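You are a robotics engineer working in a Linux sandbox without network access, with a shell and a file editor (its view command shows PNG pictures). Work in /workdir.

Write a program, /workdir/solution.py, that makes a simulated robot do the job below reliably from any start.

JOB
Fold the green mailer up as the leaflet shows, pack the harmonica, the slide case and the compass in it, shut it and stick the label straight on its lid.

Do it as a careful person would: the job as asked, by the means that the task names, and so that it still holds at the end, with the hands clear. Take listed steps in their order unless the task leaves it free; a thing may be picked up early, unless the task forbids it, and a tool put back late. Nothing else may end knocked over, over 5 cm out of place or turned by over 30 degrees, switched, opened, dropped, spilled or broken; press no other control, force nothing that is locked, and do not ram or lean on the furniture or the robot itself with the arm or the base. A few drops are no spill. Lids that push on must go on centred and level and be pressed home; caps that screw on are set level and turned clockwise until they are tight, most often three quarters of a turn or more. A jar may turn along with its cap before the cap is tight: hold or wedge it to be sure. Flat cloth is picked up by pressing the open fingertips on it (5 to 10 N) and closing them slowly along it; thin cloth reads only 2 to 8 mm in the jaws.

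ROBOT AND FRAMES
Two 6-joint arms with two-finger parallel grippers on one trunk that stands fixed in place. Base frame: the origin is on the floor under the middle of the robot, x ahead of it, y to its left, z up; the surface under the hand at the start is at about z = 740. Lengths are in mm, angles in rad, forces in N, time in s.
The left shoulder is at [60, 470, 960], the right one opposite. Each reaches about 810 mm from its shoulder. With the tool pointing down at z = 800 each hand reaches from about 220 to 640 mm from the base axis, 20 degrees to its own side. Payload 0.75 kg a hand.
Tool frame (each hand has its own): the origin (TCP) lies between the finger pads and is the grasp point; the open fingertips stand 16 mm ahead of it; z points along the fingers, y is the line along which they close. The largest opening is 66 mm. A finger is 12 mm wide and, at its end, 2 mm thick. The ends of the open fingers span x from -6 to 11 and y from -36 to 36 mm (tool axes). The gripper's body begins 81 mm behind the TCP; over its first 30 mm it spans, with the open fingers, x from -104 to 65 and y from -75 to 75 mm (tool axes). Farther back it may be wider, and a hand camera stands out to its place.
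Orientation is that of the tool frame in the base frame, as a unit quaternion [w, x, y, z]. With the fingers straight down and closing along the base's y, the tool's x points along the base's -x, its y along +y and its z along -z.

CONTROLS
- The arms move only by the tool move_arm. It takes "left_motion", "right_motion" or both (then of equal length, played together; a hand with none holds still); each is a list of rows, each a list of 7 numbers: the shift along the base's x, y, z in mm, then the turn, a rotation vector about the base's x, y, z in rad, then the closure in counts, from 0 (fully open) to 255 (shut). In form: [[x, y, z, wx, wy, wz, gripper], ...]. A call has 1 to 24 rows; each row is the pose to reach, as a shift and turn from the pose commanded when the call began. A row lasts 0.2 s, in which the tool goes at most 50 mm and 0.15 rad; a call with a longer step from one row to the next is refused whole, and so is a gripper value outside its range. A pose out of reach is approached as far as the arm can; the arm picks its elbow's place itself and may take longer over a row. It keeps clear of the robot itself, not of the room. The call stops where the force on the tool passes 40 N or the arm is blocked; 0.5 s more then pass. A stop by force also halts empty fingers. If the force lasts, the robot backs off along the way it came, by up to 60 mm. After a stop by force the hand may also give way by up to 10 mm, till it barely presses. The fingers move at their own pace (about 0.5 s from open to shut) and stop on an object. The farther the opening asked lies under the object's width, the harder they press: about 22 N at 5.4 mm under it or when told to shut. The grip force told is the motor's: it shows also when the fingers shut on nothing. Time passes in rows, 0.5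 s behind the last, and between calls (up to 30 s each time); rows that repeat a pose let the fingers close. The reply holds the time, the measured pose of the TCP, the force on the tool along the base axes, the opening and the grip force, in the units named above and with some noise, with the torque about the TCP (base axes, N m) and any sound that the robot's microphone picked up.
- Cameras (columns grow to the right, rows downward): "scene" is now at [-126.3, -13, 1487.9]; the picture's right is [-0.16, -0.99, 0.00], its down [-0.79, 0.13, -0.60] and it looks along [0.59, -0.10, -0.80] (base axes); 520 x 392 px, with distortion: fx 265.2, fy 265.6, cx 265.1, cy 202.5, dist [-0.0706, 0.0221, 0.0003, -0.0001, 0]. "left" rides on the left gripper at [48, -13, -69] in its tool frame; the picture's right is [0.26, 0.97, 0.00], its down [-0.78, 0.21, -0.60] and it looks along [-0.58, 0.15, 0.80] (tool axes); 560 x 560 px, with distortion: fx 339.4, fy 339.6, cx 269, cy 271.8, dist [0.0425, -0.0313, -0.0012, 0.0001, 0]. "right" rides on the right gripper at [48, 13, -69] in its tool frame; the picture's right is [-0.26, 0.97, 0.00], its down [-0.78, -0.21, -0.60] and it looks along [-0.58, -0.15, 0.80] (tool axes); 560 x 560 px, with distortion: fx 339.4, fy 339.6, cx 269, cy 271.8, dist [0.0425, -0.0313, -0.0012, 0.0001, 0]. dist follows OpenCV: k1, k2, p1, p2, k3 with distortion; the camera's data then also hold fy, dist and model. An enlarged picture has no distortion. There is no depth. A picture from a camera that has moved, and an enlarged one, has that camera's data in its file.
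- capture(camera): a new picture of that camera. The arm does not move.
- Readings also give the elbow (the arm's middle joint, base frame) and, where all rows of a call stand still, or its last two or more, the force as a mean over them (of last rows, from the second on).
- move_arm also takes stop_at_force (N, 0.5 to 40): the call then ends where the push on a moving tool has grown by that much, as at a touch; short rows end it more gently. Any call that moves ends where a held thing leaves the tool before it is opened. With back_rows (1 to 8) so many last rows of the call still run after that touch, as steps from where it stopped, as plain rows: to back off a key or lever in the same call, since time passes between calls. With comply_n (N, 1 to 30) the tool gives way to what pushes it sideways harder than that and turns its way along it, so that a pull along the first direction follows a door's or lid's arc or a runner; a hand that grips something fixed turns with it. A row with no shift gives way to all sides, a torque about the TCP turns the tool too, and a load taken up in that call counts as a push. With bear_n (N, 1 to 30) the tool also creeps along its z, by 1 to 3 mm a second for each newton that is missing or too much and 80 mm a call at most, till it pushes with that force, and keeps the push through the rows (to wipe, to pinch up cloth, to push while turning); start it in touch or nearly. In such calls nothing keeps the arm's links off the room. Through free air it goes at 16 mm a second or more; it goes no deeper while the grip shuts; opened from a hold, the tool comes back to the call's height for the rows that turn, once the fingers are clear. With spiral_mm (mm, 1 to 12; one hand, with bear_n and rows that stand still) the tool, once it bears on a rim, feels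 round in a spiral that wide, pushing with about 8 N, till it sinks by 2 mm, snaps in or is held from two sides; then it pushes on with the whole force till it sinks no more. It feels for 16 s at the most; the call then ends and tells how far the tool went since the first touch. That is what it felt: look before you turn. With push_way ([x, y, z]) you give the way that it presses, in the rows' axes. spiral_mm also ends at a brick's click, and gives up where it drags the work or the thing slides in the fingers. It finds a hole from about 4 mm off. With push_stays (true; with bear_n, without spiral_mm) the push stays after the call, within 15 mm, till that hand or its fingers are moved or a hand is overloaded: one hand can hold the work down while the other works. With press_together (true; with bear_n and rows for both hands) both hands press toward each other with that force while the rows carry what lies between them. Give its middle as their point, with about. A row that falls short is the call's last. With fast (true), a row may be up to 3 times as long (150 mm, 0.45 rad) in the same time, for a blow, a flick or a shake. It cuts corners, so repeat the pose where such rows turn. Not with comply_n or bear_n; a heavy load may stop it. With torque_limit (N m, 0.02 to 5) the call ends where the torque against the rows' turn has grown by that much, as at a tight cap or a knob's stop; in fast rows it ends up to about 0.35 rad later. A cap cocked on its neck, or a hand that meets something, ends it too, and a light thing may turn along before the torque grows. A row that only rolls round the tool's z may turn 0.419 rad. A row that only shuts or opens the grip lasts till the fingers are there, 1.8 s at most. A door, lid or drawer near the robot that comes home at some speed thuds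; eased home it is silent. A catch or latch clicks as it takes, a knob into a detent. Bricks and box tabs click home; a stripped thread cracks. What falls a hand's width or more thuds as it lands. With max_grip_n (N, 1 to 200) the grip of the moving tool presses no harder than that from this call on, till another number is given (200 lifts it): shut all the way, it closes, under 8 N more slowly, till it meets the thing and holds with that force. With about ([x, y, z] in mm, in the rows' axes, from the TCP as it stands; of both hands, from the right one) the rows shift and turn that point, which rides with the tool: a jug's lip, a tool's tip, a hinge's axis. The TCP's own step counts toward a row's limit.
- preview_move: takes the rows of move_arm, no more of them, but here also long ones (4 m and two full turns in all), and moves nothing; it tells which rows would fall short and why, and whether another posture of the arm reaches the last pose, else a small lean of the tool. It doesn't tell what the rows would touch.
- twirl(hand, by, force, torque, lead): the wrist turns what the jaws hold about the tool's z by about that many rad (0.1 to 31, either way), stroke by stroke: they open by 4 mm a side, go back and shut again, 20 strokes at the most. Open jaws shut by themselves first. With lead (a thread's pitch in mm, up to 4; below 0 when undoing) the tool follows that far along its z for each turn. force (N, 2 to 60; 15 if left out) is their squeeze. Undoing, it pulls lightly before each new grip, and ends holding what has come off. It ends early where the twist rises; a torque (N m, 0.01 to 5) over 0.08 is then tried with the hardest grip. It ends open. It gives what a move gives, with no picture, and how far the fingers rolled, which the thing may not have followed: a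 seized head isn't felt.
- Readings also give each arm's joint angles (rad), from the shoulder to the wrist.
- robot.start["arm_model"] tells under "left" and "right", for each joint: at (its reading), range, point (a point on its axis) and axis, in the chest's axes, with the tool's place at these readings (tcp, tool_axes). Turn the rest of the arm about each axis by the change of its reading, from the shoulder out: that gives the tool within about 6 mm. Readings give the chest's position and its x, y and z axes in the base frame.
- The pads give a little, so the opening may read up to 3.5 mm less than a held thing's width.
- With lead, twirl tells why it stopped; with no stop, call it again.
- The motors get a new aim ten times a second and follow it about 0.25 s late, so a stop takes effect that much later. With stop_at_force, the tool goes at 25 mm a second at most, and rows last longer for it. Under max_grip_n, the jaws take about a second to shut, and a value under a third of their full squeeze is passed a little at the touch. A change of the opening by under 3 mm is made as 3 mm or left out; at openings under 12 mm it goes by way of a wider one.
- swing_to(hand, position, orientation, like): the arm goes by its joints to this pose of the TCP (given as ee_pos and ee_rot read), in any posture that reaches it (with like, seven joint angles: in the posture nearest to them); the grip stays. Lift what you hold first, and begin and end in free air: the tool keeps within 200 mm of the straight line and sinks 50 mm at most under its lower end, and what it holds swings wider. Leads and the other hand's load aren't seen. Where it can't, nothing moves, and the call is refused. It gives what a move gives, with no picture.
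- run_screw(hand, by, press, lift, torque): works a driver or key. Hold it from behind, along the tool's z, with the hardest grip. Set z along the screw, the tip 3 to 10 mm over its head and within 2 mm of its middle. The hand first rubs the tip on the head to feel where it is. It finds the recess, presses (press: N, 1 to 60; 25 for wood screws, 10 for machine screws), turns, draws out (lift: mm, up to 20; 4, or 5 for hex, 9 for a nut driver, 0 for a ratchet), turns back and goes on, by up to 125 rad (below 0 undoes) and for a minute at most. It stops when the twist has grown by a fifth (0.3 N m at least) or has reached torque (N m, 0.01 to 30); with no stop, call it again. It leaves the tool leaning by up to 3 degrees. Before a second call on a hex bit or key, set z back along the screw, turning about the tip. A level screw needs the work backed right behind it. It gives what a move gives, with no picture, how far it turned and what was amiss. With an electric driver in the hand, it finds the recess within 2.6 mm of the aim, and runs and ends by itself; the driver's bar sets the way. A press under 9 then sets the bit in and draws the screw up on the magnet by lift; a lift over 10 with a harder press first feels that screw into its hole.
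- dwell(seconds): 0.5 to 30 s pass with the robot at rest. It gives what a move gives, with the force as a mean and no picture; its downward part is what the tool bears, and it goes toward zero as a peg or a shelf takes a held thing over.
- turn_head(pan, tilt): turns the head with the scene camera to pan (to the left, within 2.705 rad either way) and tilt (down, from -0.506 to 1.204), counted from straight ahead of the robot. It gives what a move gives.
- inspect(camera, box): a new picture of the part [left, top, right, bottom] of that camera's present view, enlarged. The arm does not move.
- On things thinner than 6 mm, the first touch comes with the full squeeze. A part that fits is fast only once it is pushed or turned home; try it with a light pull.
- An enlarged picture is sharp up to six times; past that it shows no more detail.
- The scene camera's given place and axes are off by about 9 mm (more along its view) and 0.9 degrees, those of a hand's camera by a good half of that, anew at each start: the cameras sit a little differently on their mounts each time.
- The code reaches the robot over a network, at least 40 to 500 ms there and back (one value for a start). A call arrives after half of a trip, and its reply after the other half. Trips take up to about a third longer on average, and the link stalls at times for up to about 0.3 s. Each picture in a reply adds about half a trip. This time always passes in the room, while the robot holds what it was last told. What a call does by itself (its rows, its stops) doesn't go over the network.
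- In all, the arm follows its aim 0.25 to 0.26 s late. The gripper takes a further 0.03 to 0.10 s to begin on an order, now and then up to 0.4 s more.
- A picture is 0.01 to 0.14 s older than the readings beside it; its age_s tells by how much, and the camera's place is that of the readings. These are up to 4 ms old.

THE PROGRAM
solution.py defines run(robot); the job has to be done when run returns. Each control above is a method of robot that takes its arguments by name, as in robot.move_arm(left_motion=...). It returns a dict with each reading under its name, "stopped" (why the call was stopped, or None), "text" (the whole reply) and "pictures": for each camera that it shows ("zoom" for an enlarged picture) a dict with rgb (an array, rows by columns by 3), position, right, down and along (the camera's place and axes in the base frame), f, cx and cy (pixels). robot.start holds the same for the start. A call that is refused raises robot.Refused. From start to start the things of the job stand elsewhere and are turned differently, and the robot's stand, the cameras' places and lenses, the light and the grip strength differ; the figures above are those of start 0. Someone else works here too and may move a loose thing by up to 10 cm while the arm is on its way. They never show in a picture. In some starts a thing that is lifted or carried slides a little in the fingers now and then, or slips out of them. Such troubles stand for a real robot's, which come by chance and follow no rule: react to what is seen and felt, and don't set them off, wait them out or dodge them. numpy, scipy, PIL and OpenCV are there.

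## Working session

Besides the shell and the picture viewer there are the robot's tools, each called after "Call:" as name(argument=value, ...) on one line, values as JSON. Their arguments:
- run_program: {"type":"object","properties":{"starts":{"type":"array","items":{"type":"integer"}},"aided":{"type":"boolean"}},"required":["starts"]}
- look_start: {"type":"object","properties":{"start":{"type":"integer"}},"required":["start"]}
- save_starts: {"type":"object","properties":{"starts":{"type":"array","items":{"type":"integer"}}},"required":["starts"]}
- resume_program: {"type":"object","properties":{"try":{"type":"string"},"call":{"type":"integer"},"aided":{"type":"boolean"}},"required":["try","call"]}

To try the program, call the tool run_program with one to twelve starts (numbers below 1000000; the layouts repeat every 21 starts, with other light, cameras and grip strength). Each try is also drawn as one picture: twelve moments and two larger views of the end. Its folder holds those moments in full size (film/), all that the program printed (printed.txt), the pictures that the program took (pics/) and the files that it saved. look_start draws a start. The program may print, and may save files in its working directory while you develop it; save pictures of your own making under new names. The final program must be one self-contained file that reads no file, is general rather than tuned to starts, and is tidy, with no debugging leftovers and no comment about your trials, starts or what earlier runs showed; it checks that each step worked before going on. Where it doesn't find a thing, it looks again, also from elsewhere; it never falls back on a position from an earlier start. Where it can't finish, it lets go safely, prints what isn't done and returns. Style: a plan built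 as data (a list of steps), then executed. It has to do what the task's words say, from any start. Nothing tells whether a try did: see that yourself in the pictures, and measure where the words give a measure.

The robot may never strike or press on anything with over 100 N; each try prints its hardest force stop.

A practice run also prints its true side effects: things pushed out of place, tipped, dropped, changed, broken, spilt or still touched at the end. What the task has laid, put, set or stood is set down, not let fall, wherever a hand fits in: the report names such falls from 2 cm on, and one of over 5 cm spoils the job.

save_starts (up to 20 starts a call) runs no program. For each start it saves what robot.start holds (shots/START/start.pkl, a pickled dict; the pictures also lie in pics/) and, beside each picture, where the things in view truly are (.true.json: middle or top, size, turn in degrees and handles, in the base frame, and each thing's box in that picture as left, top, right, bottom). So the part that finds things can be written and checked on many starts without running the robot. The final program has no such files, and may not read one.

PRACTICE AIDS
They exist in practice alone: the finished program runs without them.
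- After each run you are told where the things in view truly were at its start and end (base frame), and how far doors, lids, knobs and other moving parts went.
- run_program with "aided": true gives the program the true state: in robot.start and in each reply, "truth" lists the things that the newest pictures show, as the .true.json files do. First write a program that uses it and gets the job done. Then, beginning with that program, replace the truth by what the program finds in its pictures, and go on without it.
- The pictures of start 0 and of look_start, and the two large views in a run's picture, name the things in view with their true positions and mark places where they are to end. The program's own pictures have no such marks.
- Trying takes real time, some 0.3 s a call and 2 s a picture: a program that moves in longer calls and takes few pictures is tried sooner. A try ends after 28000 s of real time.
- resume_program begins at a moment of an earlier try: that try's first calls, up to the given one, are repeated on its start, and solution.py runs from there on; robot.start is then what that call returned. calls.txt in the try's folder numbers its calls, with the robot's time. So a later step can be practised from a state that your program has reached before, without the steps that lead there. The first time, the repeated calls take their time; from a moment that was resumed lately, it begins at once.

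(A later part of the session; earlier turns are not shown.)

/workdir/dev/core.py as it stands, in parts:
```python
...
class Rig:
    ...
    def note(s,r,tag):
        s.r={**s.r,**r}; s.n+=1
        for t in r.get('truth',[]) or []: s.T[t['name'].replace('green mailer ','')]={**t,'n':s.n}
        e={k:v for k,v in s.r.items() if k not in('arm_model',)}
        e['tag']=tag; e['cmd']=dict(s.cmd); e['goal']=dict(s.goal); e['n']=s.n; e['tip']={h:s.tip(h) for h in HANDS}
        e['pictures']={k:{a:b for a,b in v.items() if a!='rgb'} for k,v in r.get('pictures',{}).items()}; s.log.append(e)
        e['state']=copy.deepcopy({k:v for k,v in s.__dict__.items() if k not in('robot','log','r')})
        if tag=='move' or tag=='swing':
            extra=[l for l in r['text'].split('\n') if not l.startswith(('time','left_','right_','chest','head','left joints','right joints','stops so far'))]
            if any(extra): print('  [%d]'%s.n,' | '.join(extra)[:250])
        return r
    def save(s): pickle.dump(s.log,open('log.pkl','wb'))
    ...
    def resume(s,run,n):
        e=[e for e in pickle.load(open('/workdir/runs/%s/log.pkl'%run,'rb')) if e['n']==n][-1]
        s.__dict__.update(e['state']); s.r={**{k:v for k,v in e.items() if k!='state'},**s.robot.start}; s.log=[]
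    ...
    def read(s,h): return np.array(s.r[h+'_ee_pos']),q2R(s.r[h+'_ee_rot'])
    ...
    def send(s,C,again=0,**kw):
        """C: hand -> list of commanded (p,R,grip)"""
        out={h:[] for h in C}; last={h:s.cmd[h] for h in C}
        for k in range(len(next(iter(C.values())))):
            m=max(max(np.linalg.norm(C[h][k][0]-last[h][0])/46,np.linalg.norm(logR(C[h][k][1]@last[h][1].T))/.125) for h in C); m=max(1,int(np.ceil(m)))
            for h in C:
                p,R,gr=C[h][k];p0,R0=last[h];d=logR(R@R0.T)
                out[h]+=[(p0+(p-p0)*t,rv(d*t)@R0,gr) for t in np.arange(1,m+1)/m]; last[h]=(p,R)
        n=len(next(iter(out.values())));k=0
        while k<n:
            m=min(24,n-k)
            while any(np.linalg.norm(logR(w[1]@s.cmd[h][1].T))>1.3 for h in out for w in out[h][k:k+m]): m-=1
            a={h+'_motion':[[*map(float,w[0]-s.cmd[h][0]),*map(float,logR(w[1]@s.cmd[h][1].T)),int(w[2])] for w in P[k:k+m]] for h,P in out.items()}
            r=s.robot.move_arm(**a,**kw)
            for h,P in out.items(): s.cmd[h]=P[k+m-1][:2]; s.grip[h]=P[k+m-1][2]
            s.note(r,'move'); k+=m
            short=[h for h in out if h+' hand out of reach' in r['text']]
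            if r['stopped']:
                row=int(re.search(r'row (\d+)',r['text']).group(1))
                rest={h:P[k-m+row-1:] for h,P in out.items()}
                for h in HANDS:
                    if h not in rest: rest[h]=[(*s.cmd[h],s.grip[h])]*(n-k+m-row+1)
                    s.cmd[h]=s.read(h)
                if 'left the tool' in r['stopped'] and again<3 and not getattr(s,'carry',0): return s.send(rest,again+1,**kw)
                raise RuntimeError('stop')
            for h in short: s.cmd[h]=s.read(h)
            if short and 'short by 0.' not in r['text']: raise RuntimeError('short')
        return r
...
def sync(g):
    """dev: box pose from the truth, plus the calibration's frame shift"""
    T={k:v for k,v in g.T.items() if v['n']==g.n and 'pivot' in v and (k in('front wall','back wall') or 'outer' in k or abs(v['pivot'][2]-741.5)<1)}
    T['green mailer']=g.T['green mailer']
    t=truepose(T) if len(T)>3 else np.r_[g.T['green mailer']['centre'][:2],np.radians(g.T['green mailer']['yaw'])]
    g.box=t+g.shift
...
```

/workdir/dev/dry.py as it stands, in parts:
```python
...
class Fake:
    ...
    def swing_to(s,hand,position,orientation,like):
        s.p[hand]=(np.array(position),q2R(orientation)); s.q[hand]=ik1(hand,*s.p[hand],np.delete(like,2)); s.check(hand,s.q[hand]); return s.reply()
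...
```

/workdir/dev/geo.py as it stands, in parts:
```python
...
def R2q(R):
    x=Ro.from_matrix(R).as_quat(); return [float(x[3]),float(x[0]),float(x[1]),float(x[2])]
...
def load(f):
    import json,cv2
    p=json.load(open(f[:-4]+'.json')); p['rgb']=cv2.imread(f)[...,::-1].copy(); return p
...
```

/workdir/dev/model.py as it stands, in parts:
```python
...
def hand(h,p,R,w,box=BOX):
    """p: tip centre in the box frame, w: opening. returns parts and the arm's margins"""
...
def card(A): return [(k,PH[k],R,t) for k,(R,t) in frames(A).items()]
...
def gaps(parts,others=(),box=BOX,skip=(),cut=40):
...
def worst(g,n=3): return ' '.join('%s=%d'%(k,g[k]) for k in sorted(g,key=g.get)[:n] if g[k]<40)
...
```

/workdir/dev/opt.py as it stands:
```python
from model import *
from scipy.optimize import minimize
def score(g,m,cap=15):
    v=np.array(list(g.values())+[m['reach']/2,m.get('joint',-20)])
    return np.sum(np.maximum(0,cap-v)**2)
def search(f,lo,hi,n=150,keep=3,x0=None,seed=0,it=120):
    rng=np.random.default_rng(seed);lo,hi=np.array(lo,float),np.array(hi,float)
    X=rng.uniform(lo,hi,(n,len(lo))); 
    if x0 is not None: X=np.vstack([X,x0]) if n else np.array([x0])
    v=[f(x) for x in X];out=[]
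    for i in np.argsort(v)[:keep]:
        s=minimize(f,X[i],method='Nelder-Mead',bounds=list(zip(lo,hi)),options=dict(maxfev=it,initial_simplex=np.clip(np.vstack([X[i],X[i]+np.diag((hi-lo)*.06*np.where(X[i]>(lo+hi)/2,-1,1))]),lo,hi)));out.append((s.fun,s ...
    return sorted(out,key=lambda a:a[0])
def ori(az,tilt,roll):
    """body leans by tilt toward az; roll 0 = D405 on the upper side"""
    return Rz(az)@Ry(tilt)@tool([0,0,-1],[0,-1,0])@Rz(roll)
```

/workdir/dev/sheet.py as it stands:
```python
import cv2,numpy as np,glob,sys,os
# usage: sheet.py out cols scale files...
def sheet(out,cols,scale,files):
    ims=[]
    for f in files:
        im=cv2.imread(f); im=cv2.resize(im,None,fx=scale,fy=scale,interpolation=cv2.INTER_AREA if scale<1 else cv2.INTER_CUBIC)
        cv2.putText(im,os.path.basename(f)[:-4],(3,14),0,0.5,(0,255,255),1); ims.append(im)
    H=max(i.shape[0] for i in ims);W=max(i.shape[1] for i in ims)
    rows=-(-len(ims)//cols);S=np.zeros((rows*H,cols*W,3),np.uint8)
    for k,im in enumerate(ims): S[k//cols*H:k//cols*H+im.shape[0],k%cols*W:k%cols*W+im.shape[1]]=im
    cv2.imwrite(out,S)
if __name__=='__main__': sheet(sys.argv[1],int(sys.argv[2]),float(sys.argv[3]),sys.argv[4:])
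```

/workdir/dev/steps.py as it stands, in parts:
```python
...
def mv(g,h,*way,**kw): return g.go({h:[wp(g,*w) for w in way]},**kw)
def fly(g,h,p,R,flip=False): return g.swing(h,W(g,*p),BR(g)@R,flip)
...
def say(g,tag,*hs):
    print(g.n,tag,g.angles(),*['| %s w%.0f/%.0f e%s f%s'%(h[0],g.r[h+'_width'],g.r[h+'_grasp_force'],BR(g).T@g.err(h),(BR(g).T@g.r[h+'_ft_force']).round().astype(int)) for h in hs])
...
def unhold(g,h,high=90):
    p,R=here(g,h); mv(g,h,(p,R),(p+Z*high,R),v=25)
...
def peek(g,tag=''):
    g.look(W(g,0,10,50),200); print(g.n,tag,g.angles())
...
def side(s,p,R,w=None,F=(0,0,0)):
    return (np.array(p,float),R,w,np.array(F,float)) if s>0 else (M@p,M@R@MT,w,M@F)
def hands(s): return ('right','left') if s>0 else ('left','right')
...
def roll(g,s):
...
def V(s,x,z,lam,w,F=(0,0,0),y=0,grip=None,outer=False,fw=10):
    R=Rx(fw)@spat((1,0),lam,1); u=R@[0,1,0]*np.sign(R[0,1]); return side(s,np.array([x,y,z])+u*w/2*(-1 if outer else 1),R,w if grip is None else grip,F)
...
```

```bash
cd /workdir
python - <<'E'
s=open('/workdir/dev/core.py').read()
s=s.replace("""                if 'left the tool' in r['stopped'] and again<3 and not getattr(s,'carry',0): return s.send(rest,again+1,**kw)
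""","""                if 'left the tool' in r['stopped'] and again<6 and not getattr(s,'carry',0):
                    for h in out:
                        if '(%s hand)'%h in r['text']:
                            s.cmd[h]=rest[h][0][:2]
                            s.note(s.robot.swing_to(hand=h,position=[float(x) for x in s.cmd[h][0]],orientation=R2q(s.cmd[h][1]),like=list(s.r[h+'_joint angles'])),'swing')
                    return s.send(rest,again+1,**kw)
""")
s=s.replace("if any(extra): print('  [%d]'%s.n,' | '.join(extra)[:250])","if any(extra): print('  [%d]'%s.n,' | '.join(extra).replace('; the commanded pose is now the measured one','')[:250])")
open('/workdir/dev/core.py','w').write(s)
E
cat >> dev/steps.py <<'E'
def EP(s,z,w,F=0,x=-88):
    return side(s,(x,0,z),ori(180,65,0),w,(0,0,-F))
def roll4(g,s):
    h,o=hands(s); I=(-2,0,0)
    def L(x,z,lam,w,F=I,grip=None): return V(s,x,z,lam,w,F,grip=grip,outer=True)
    unhold(g,o,100); sync(g); fly(g,o,*EP(s,120,0)[:2]); mv(g,o,EP(s,110,66),EP(s,72,66),v=20)
    mv(g,o,EP(s,62,66),EP(s,60,66,8),v=3); say(g,'on ears',o,h); peek(g)
    mv(g,o,EP(s,51,36,8),v=1.5); say(g,'closed',o,h); peek(g)
    mv(g,h,L(101,34,8,36),L(101,30,2,30),v=4,w=.05); peek(g,'0'); say(g,'',h)
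    mv(g,h,L(100,24,0,20,(0,0,-2)),v=2); peek(g,'w20'); say(g,'',h)
    mv(g,h,L(100,22,0,10,(0,0,-4),grip=0),v=2,hold=3,max_grip_n=15); peek(g,'shut'); say(g,'',h)
    mv(g,h,L(100,22,0,10,(0,0,-8),grip=0),v=2,hold=5,max_grip_n=200); peek(g,'hard'); say(g,'',h)
E
cat > solution.py <<'E'
import sys; sys.path.insert(0,'/workdir/dev')
from steps import *
def run(robot):
    g=Rig(robot); g.resume('041_start11',241); g.mute=('right front ear','right back ear')
    try:
        roll4(g,1)
    finally: g.save()
E
python dev/dry.py; python - <<'E'
import sys; sys.path.insert(0,'/workdir/dev')
from steps import *; from model import *
for z,w,a in((62,66,78),(58,66,80),(51,36,90)):
    p,R,*_=EP(1,z,w); parts,m=hand('left',p,R,w); print(worst(gaps(parts,card({'F':a,'B':a,'fe':78,'be':78})),7),m['q'].round(),round(m['reach']))
E
```

```text
dry done
l:f+/lbe=-1 l:f-/lfe=-1 l:f+/lw=16 l:rail/lw=22 l:f+/B=23 l:f-/F=23 l:f+/L=24 [  32.   37.  117.  107.   54. -153.] 231
l:f-/lfe=0 l:f+/lbe=0 l:f+/lw=13 l:f+/B=21 l:f-/F=21 l:rail/lw=21 l:f+/L=23 [  32.   37.  117.  108.   54. -153.] 231
l:f-/lfe=0 l:f+/lbe=0 l:f+/lw=11 l:f+/lfe=18 l:f-/lbe=18 l:rail/lw=22 l:f+/B=23 [  32.   39.  117.  108.   54. -154.] 229
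```

Call:
resume_program(try="041_start11", call=241, aided=true)

```text
start 11: the program ran to its end; ended at 799 s after 19 calls; force stops 0; side effects: ml box right side is still touched; ml box right inner is still touched; ml box left front ear is still touched; ml box left back ear is still touched; picture: runs/044_start11/film.png
truly, at the start (base frame, mm): green mailer middle [356.0, -4.0, 741.0], turned -90.0 degrees; harmonica middle [379.0, -297.0, 757.0], turned 5.0 degrees; green mailer inside top [360.0, -4.0, 743.0], turned -90.0 degrees; slide case middle [365.0, -468.0, 756.0], turned 6.0 degrees; compass middle [402.0, -382.0, 756.0], turned -18.0 degrees; label middle [367.0, 372.0, 815.0], turned -97.0 degrees; green mailer front wall middle [271.0, -4.0, 741.0], turned to 0.0 degrees (shut 90.0, open 0.0); green mailer left front ear middle [272.0, 116.0, 741.0], turned to -0.0 degrees (shut 90.0, open 0.0); green mailer left outer wall middle [357.0, 123.0, 741.0], turned to -0.0 degrees (shut 90.0, open 0.0); green mailer right front ear middle [271.0, -123.0, 741.0], turned to -0.0 degrees (shut 90.0, open 0.0); green mailer back wall middle [442.0, -5.0, 741.0], turned to -0.0 degrees (shut 90.0, open 0.0); green mailer right outer wall middle [355.0, -132.0, 741.0], turned to -0.0 degrees (shut 90.0, open 0.0); green mailer left wall top middle [357.0, 156.0, 741.0], turned to 0.0 degrees (shut 90.0, open 0.0); green mailer left back ear middle [441.0, 115.0, 741.0], turned to 0.0 degrees (shut 90.0, open 0.0); green mailer right wall top middle [355.0, -164.0, 741.0], turned to 0.0 degrees (shut 90.0, open 0.0); green mailer left inner wall middle [357.0, 187.0, 741.0], turned to 0.0 degrees (shut 90.0, open 0.0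)
truly, at the end (base frame, mm): green mailer middle [371.0, 24.0, 741.0], turned -92.0 degrees; harmonica middle [378.0, -297.0, 757.0], turned 5.0 degrees; green mailer inside top [375.0, 24.0, 743.0], turned -92.0 degrees; slide case middle [365.0, -468.0, 756.0], turned 6.0 degrees; compass middle [402.0, -382.0, 756.0], turned -18.0 degrees; label middle [367.0, 372.0, 815.0], turned -97.0 degrees; green mailer right wall top middle [368.0, -72.0, 799.0], turned to 95.6 degrees (shut 90.0, open 0.0); green mailer right inner wall middle [369.0, -59.0, 772.0], turned to 65.7 degrees (shut 90.0, open 0.0); green mailer right outer wall middle [368.0, -75.0, 771.0], turned to 89.0 degrees (shut 90.0, open 0.0); green mailer right front ear middle [335.0, -70.0, 771.0], turned to 89.4 degrees (shut 90.0, open 0.0); green mailer left back ear middle [405.0, 124.0, 769.0], turned to 76.9 degrees (shut 90.0, open 0.0); green mailer left front ear middle [340.0, 126.0, 771.0], turned to 76.2 degrees (shut 90.0, open 0.0); green mailer left outer wall middle [375.0, 152.0, 742.0], turned to 0.0 degrees (shut 90.0, open 0.0); green mailer left lid wing middle [429.0, 131.0, 855.0], turned to -1.2 degrees (shut 90.0, open 0.0); green mailer left wall top middle [375.0, 184.0, 742.0], turned to 0.3 degrees (shut 90.0, open 0.0); green mailer front wall middle [313.0, 26.0, 770.0], turned to 86.2 degrees (shut 90.0, open 0.0)
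truly, parts that move: green mailer front wall turns from 90 (shut) to 0 (open) degrees: 0 at the start, 0 to 86.2 on the way, 86.2 at the end; green mailer left front ear turns from 90 (shut) to 0 (open) degrees: -0 at the start, -0 to 78.9 on the way, 76.2 at the end; green mailer left outer wall turns from 90 (shut) to 0 (open) degrees: -0 at the start, -0 to -0 on the way, 0 at the end; green mailer right front ear turns from 90 (shut) to 0 (open) degrees: -0 at the start, -0 to 105.1 on the way, 89.4 at the end; green mailer back wall turns from 90 (shut) to 0 (open) degrees: -0 at the start, -0 to 78.2 on the way, 78.2 at the end; green mailer right outer wall turns from 90 (shut) to 0 (open) degrees: -0 at the start, -0 to 92.5 on the way, 89 at the end; green mailer left wall top turns from 90 (shut) to 0 (open) degrees: 0 at the start, 0 to 0.3 on the way, 0.3 at the end; green mailer left back ear turns from 90 (shut) to 0 (open) degrees: 0 at the start, 0 to 82.3 on the way, 76.9 at the end
245 on ears box 371,21,741,-91/0 lfe=76 ro=92 lbe=73 rt=74 ri=28 | l w65/0 e[-1.3  1.9  2.3] f[ 3  5 14] | r w43/2 e[-4.6  2.5  6.8] f[ 5 -2  5]
246  box 371,21,741,-91/0 lfe=76 ro=92 lbe=73 rt=74 ri=28
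247 closed box 370,21,741,-91/0 lfe=76 ro=90 lbe=77 rt=78 ri=27 | l w36/0 e[-0.3  2.1  5.1] f[-3 -5 16] | r w43/1 e[-4.3  2.   5.7] f[4 0 5]
248  box 370,21,741,-91/0 lfe=76 ro=90 lbe=77 rt=78 ri=27
  [249] stopped in row 6 (right hand): the held thing left the tool
252 0 box 371,22,741,-91/0 lfe=76 ro=90 lbe=79 rt=99 ri=40
252  box 371,22,741,-91/0 lfe=76 ro=90 lbe=79 rt=99 ri=40 | r w29/2 e[-2.9  2.6  5.8] f[ 9 -3  6]
  [253] stopped in row 4 (right hand): the held thing left the tool
256 w20 box 371,25,741,-92/0 lfe=76 ro=90 lbe=77 rt=98 ri=60
256  box 371,25,741,-92/0 lfe=76 ro=90 lbe=77 rt=98 ri=60 | r w19/23 e[-4.5  2.3  6.6] f[ 3 -3 11]
258 shut box 371,24,741,-92/0 lfe=76 ro=89 lbe=77 rt=98 ri=63
258  box 371,24,741,-92/0 lfe=76 ro=89 lbe=77 rt=98 ri=63 | r w19/14 e[-8.2  1.7  8.7] f[-12   5   4]
260 hard box 371,24,741,-92/0 lfe=76 ro=89 lbe=77 rt=96 ri=66
260  box 371,24,741,-92/0 lfe=76 ro=89 lbe=77 rt=96 ri=66 | r w18/24 e[-8.1  1.9  8.5] f[-8  3 23]
```

```bash
cd /workdir; python dev/sheet.py pics/a.png 3 1.0 $(ls runs/044_start11/pics/*_zoom.png | tail -6); python - <<'E'
import pickle,json
L=pickle.load(open('/workdir/runs/044_start11/log.pkl','rb'))
for t in L[-1]['truth']:
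    if 'right' in t['name'] and 'ear' not in t['name']: print({k:v for k,v in t.items() if k not in('box',)})
E
```

```text
{'name': 'green mailer right wall top', 'centre': [368.0, -72.0, 799.0], 'moves': 'turns', 'axis': [-1.0, 0.03, 0.0], 'pivot': [368.0, -75.0, 799.0], 'now': 95.7, 'shut_open': [90.0, 0.0]}
{'name': 'green mailer right inner wall', 'centre': [369.0, -59.0, 772.0], 'handles': [[369.0, -52.0, 753.0]], 'moves': 'turns', 'axis': [-1.0, 0.03, 0.0], 'pivot': [368.0, -68.0, 799.0], 'now': 65.5, 'shut_open': [90.0, 0.0]}
{'name': 'green mailer right outer wall', 'centre': [368.0, -75.0, 771.0], 'moves': 'turns', 'axis': [-1.0, 0.03, 0.0], 'pivot': [368.0, -74.0, 741.0], 'now': 89.0, 'shut_open': [90.0, 0.0]}
```

View /workdir/pics/a.png

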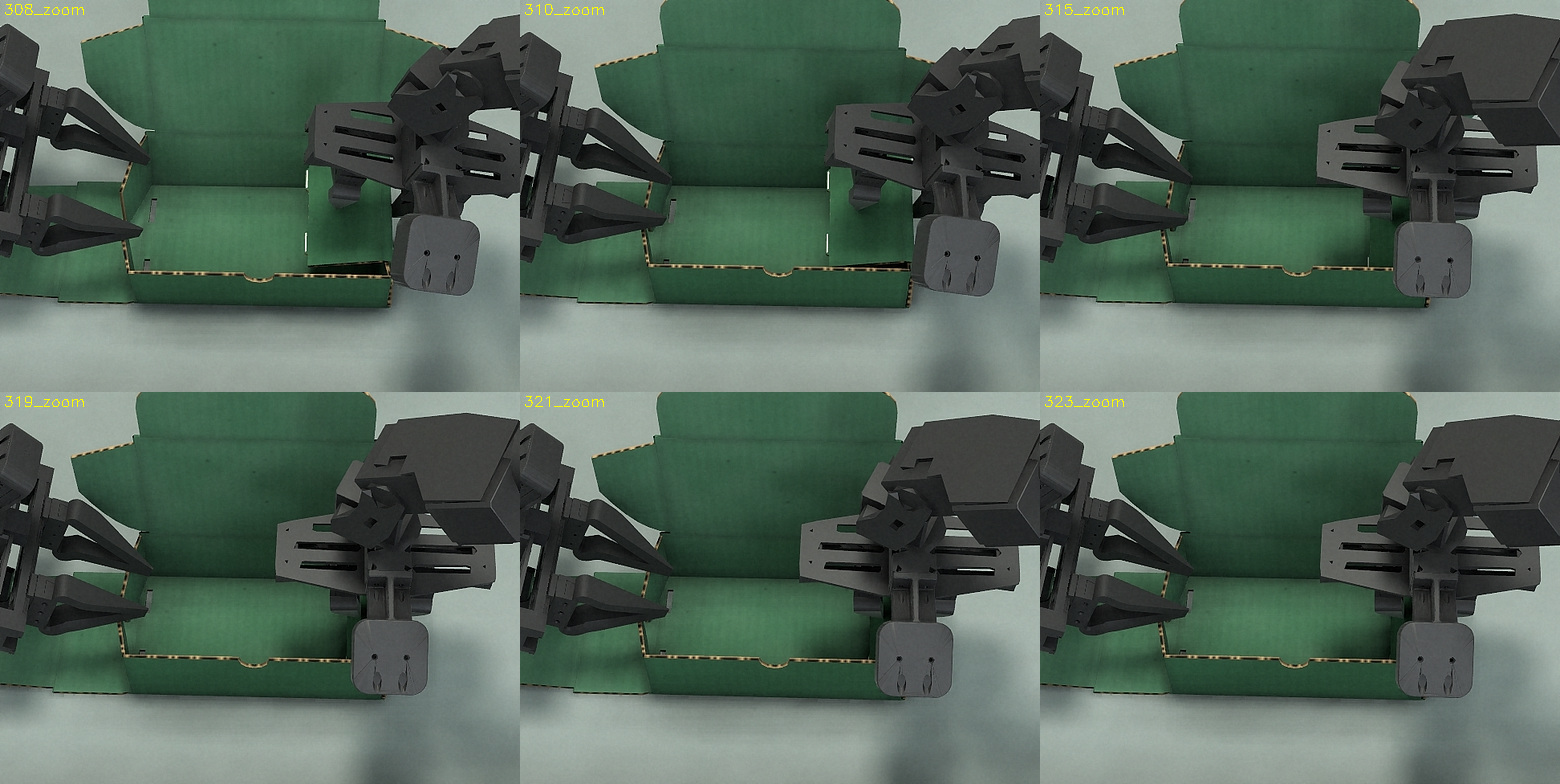

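```bash
cd /workdir
cat >> dev/steps.py <<'E'
def roll5(g,s):
    h,o=hands(s); I=(-2,0,0)
    def L(x,z,lam,w,F=I,grip=None): return V(s,x,z,lam,w,F,grip=grip,outer=True)
    mv(g,h,L(101,28,10,46),L(101,20,4,42),L(101,13,2,35),v=4,w=.05); peek(g,'35'); say(g,'',h)
    mv(g,h,L(100,14,0,24,(0,0,0)),v=2); peek(g,'w24'); say(g,'',h)
    mv(g,h,L(100,15,0,14,(0,0,0),grip=0),v=2,hold=5,max_grip_n=200); peek(g,'shut'); say(g,'',h)
    mv(g,h,L(100,17,0,10,(0,0,4),grip=0),v=2,hold=5); peek(g,'up'); say(g,'',h)
E
cat > solution.py <<'E'
import sys; sys.path.insert(0,'/workdir/dev')
from steps import *
def run(robot):
    g=Rig(robot); g.resume('044_start11',248); g.mute=('right front ear','right back ear','left front ear','left back ear')
    try:
        roll5(g,1)
    finally: g.save()
E
python dev/dry.py
```

```text
dry done
```

Call:
resume_program(try="044_start11", call=248, aided=true)

```text
start 11: the program ran to its end; ended at 800 s after 12 calls; force stops 0; side effects: ml box right side is still touched; ml box right inner is still touched; ml box left front ear is still touched; ml box left back ear is still touched; picture: runs/045_start11/film.png
truly, at the start (base frame, mm): green mailer middle [356.0, -4.0, 741.0], turned -90.0 degrees; harmonica middle [379.0, -297.0, 757.0], turned 5.0 degrees; green mailer inside top [360.0, -4.0, 743.0], turned -90.0 degrees; slide case middle [365.0, -468.0, 756.0], turned 6.0 degrees; compass middle [402.0, -382.0, 756.0], turned -18.0 degrees; label middle [367.0, 372.0, 815.0], turned -97.0 degrees; green mailer front wall middle [271.0, -4.0, 741.0], turned to 0.0 degrees (shut 90.0, open 0.0); green mailer left front ear middle [272.0, 116.0, 741.0], turned to -0.0 degrees (shut 90.0, open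 0.0); green mailer left outer wall middle [357.0, 123.0, 741.0], turned to -0.0 degrees (shut 90.0, open 0.0); green mailer right front ear middle [271.0, -123.0, 741.0], turned to -0.0 degrees (shut 90.0, open 0.0); green mailer back wall middle [442.0, -5.0, 741.0], turned to -0.0 degrees (shut 90.0, open 0.0); green mailer right outer wall middle [355.0, -132.0, 741.0], turned to -0.0 degrees (shut 90.0, open 0.0); green mailer left wall top middle [357.0, 156.0, 741.0], turned to 0.0 degrees (shut 90.0, open 0.0); green mailer left back ear middle [441.0, 115.0, 741.0], turned to 0.0 degrees (shut 90.0, open 0.0); green mailer right wall top middle [355.0, -164.0, 741.0], turned to 0.0 degrees (shut 90.0, open 0.0); green mailer left inner wall middle [357.0, 187.0, 741.0], turned to 0.0 degrees (shut 90.0, open 0.0)
truly, at the end (base frame, mm): green mailer middle [371.0, 24.0, 743.0], turned -91.0 degrees; harmonica middle [378.0, -297.0, 757.0], turned 5.0 degrees; green mailer inside top [375.0, 24.0, 744.0], turned -91.0 degrees; slide case middle [365.0, -468.0, 756.0], turned 6.0 degrees; compass middle [402.0, -382.0, 756.0], turned -18.0 degrees; label middle [367.0, 372.0, 815.0], turned -97.0 degrees; green mailer right outer wall middle [368.0, -74.0, 773.0], turned to 90.0 degrees (shut 90.0, open 0.0); green mailer right inner wall middle [368.0, -68.0, 776.0], turned to 111.3 degrees (shut 90.0, open 0.0); green mailer right wall top middle [368.0, -70.0, 803.0], turned to 68.7 degrees (shut 90.0, open 0.0); green mailer left back ear middle [405.0, 125.0, 769.0], turned to 74.2 degrees (shut 90.0, open 0.0); green mailer left front ear middle [340.0, 126.0, 770.0], turned to 76.5 degrees (shut 90.0, open 0.0); green mailer left outer wall middle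 [374.0, 151.0, 741.0], turned to 0.8 degrees (shut 90.0, open 0.0); green mailer left lid wing middle [428.0, 132.0, 855.0], turned to -1.2 degrees (shut 90.0, open 0.0); green mailer left wall top middle [375.0, 183.0, 742.0], turned to 0.3 degrees (shut 90.0, open 0.0); green mailer right lid wing middle [423.0, -84.0, 858.0], turned to -1.3 degrees (shut 90.0, open 0.0); green mailer front wall middle [313.0, 25.0, 772.0], turned to 86.9 degrees (shut 90.0, open 0.0)
truly, parts that move: green mailer front wall turns from 90 (shut) to 0 (open) degrees: 0 at the start, 0 to 86.9 on the way, 86.9 at the end; green mailer left front ear turns from 90 (shut) to 0 (open) degrees: -0 at the start, -0 to 78.9 on the way, 76.5 at the end; green mailer left outer wall turns from 90 (shut) to 0 (open) degrees: -0 at the start, -0 to 0.8 on the way, 0.8 at the end; green mailer right front ear turns from 90 (shut) to 0 (open) degrees: -0 at the start, -0 to 105.1 on the way, 89.6 at the end; green mailer back wall turns from 90 (shut) to 0 (open) degrees: -0 at the start, -0 to 79.8 on the way, 79.8 at the end; green mailer right outer wall turns from 90 (shut) to 0 (open) degrees: -0 at the start, -0 to 92.5 on the way, 90 at the end; green mailer left wall top turns from 90 (shut) to 0 (open) degrees: 0 at the start, 0 to 0.3 on the way, 0.3 at the end; green mailer left back ear turns from 90 (shut) to 0 (open) degrees: 0 at the start, 0 to 79.2 on the way, 74.2 at the end
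  [249] stopped in row 9 (right hand): the held thing left the tool
252 35 box 371,23,741,-91/0 F=86 ro=90 rt=99 ri=51
252  box 371,23,741,-91/0 F=86 ro=90 rt=99 ri=51 | r w34/2 e[-3.3  1.7  3.7] f[ 7 -2  4]
  [253] stopped in row 3 (right hand): the held thing left the tool
256 w24 box 370,24,741,-91/0 F=86 ro=89 rt=89 ri=74
256  box 370,24,741,-91/0 F=86 ro=89 rt=89 ri=74 | r w23/2 e[-2.5  0.8  2. ] f[ 6 -5  2]
258 shut box 371,25,742,-91/0 ro=90 rt=70 ri=110
258  box 371,25,742,-91/0 ro=90 rt=70 ri=110 | r w8/20 e[-1.7  1.4  2.3] f[-8  6 -3]
260 up box 371,24,743,-91/1 ro=90 rt=69 ri=111
260  box 371,24,743,-91/1 ro=90 rt=69 ri=111 | r w8/20 e[-3.   1.3  3. ] f[-6  3 -5]
```

```bash
cd /workdir; python - <<'E'
import pickle
for run in('041','045'):
  L=pickle.load(open('/workdir/runs/%s_start11/log.pkl'%run,'rb'))
  print(run,[e['n'] for e in L if 'click' in str({k:v for k,v in e.items() if k!='state'}).lower()], set(k for e in L for k in e)-set(L[0]))
E
cat > solution.py <<'E'
import sys; sys.path.insert(0,'/workdir/dev')
from steps import *
def run(robot):
    g=Rig(robot); g.resume('045_start11',260); g.mute=('right front ear','right back ear','left front ear','left back ear')
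    h='right'
    def L(z,w,F=0,grip=None,lam=0): return V(1,100,z,lam,w,(0,0,-F),grip=grip,outer=True)
    try:
        mv(g,h,L(14,10,3,0),v=2); peek(g,'relax')
        for w in (9,12,16,26):
            mv(g,h,L(14,w,3),hold=2); say(g,'w%d'%w,h)
        peek(g)
    finally: g.save()
E
python dev/dry.py
```

```text
041 [] {'stopped in row 2 (right hand)', 'stopped in row 6 (right hand)', '4.19 times; it has an f, cx and cy of its own', 'stopped in row 3 (right hand)'}
045 [] {'stopped in row 3 (right hand)'}
dry done
```

Call:
resume_program(try="045_start11", call=260, aided=true)

```text
start 11: the program ran to its end; ended at 810 s after 7 calls; force stops 0; side effects: ml box right side is still touched; ml box left front ear is still touched; ml box left back ear is still touched; picture: runs/046_start11/film.png
truly, at the start (base frame, mm): green mailer middle [356.0, -4.0, 741.0], turned -90.0 degrees; harmonica middle [379.0, -297.0, 757.0], turned 5.0 degrees; green mailer inside top [360.0, -4.0, 743.0], turned -90.0 degrees; slide case middle [365.0, -468.0, 756.0], turned 6.0 degrees; compass middle [402.0, -382.0, 756.0], turned -18.0 degrees; label middle [367.0, 372.0, 815.0], turned -97.0 degrees; green mailer front wall middle [271.0, -4.0, 741.0], turned to 0.0 degrees (shut 90.0, open 0.0); green mailer left front ear middle [272.0, 116.0, 741.0], turned to -0.0 degrees (shut 90.0, open 0.0); green mailer left outer wall middle [357.0, 123.0, 741.0], turned to -0.0 degrees (shut 90.0, open 0.0); green mailer right front ear middle [271.0, -123.0, 741.0], turned to -0.0 degrees (shut 90.0, open 0.0); green mailer back wall middle [442.0, -5.0, 741.0], turned to -0.0 degrees (shut 90.0, open 0.0); green mailer right outer wall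 middle [355.0, -132.0, 741.0], turned to -0.0 degrees (shut 90.0, open 0.0); green mailer left wall top middle [357.0, 156.0, 741.0], turned to 0.0 degrees (shut 90.0, open 0.0); green mailer left back ear middle [441.0, 115.0, 741.0], turned to 0.0 degrees (shut 90.0, open 0.0); green mailer right wall top middle [355.0, -164.0, 741.0], turned to 0.0 degrees (shut 90.0, open 0.0); green mailer left inner wall middle [357.0, 187.0, 741.0], turned to 0.0 degrees (shut 90.0, open 0.0)
truly, at the end (base frame, mm): green mailer middle [370.0, 18.0, 742.0], turned -92.0 degrees; harmonica middle [378.0, -297.0, 757.0], turned 5.0 degrees; green mailer inside top [374.0, 18.0, 743.0], turned -92.0 degrees; slide case middle [365.0, -468.0, 756.0], turned 6.0 degrees; compass middle [402.0, -382.0, 756.0], turned -18.0 degrees; label middle [367.0, 372.0, 815.0], turned -97.0 degrees; green mailer right inner wall middle [368.0, -72.0, 773.0], turned to 105.4 degrees (shut 90.0, open 0.0); green mailer right outer wall middle [368.0, -80.0, 771.0], turned to 89.6 degrees (shut 90.0, open 0.0); green mailer right front ear middle [335.0, -76.0, 771.0], turned to 89.5 degrees (shut 90.0, open 0.0); green mailer right back ear middle [399.0, -78.0, 769.0], turned to 89.5 degrees (shut 90.0, open 0.0); green mailer right wall top middle [368.0, -77.0, 801.0], turned to 70.0 degrees (shut 90.0, open 0.0); green mailer left back ear middle [406.0, 122.0, 769.0], turned to 66.1 degrees (shut 90.0, open 0.0); green mailer left front ear middle [339.0, 122.0, 770.0], turned to 72.0 degrees (shut 90.0, open 0.0); green mailer left outer wall middle [374.0, 146.0, 742.0], turned to 0.5 degrees (shut 90.0, open 0.0); green mailer left lid wing middle [428.0, 125.0, 855.0], turned to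 -1.2 degrees (shut 90.0, open 0.0); green mailer left wall top middle [375.0, 178.0, 742.0], turned to 0.3 degrees (shut 90.0, open 0.0)
truly, parts that move: green mailer front wall turns from 90 (shut) to 0 (open) degrees: 0 at the start, 0 to 0 on the way, 0 at the end; green mailer left front ear turns from 90 (shut) to 0 (open) degrees: -0 at the start, -0 to 76.7 on the way, 72 at the end; green mailer left outer wall turns from 90 (shut) to 0 (open) degrees: -0 at the start, -0 to 0.8 on the way, 0.5 at the end; green mailer right front ear turns from 90 (shut) to 0 (open) degrees: -0 at the start, -0 to 90 on the way, 89.5 at the end; green mailer back wall turns from 90 (shut) to 0 (open) degrees: -0 at the start, -0 to -0 on the way, -0 at the end; green mailer right outer wall turns from 90 (shut) to 0 (open) degrees: -0 at the start, -0 to 90.4 on the way, 89.6 at the end; green mailer left wall top turns from 90 (shut) to 0 (open) degrees: 0 at the start, 0 to 0.3 on the way, 0.3 at the end; green mailer left back ear turns from 90 (shut) to 0 (open) degrees: 0 at the start, 0 to 79.2 on the way, 66.1 at the end
262 relax box 370,23,741,-92/0 ro=90 rt=69 ri=111
263 w9 box 370,20,741,-92/0 ro=90 rt=70 ri=110 | r w9/17 e[-0.1 -1.  -1.1] f[-3  2  7]
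264 w12 box 370,18,741,-92/0 ro=90 rt=70 ri=106 | r w13/5 e[ 1.6 -0.6 -2.1] f[ 5 -1  8]
265 w16 box 370,18,741,-92/0 ro=90 rt=70 ri=106 | r w16/0 e[ 2.4 -2.3 -4.9] f[ 7 -4  1]
266 w26 box 370,18,742,-92/0 ro=90 rt=70 ri=106 | r w26/0 e[ 2.7 -1.8 -4.9] f[ 7 -5  2]
267  box 370,18,742,-92/0 ro=90 rt=70 ri=105
```

```bash
cd /workdir; ls dev; wc -l dev/*.py; cat solution.py
```

```text
__pycache__
blank.py
body.py
cal1.py
cal2.py
core.py
dry.py
geo.py
kin.py
lg.py
model.py
opt.py
plot.py
rect.py
rig.py
sheet.py
steps.py
sv1.py
sv2.py
t1.py
t2.py
t3.py
t4.py
top.py
   68 dev/blank.py
   14 dev/body.py
   21 dev/cal1.py
   24 dev/cal2.py
  243 dev/core.py
   47 dev/dry.py
   56 dev/geo.py
   24 dev/kin.py
    8 dev/lg.py
   94 dev/model.py
   16 dev/opt.py
   13 dev/plot.py
   20 dev/rect.py
   50 dev/rig.py
   12 dev/sheet.py
  232 dev/steps.py
   20 dev/sv1.py
   15 dev/sv2.py
   12 dev/t1.py
   13 dev/t2.py
   21 dev/t3.py
   18 dev/t4.py
   13 dev/top.py
 1054 total
import sys; sys.path.insert(0,'/workdir/dev')
from steps import *
def run(robot):
    g=Rig(robot); g.resume('045_start11',260); g.mute=('right front ear','right back ear','left front ear','left back ear')
    h='right'
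    def L(z,w,F=0,grip=None,lam=0): return V(1,100,z,lam,w,(0,0,-F),grip=grip,outer=True)
    try:
        mv(g,h,L(14,10,3,0),v=2); peek(g,'relax')
        for w in (9,12,16,26):
            mv(g,h,L(14,w,3),hold=2); say(g,'w%d'%w,h)
        peek(g)
    finally: g.save()
```

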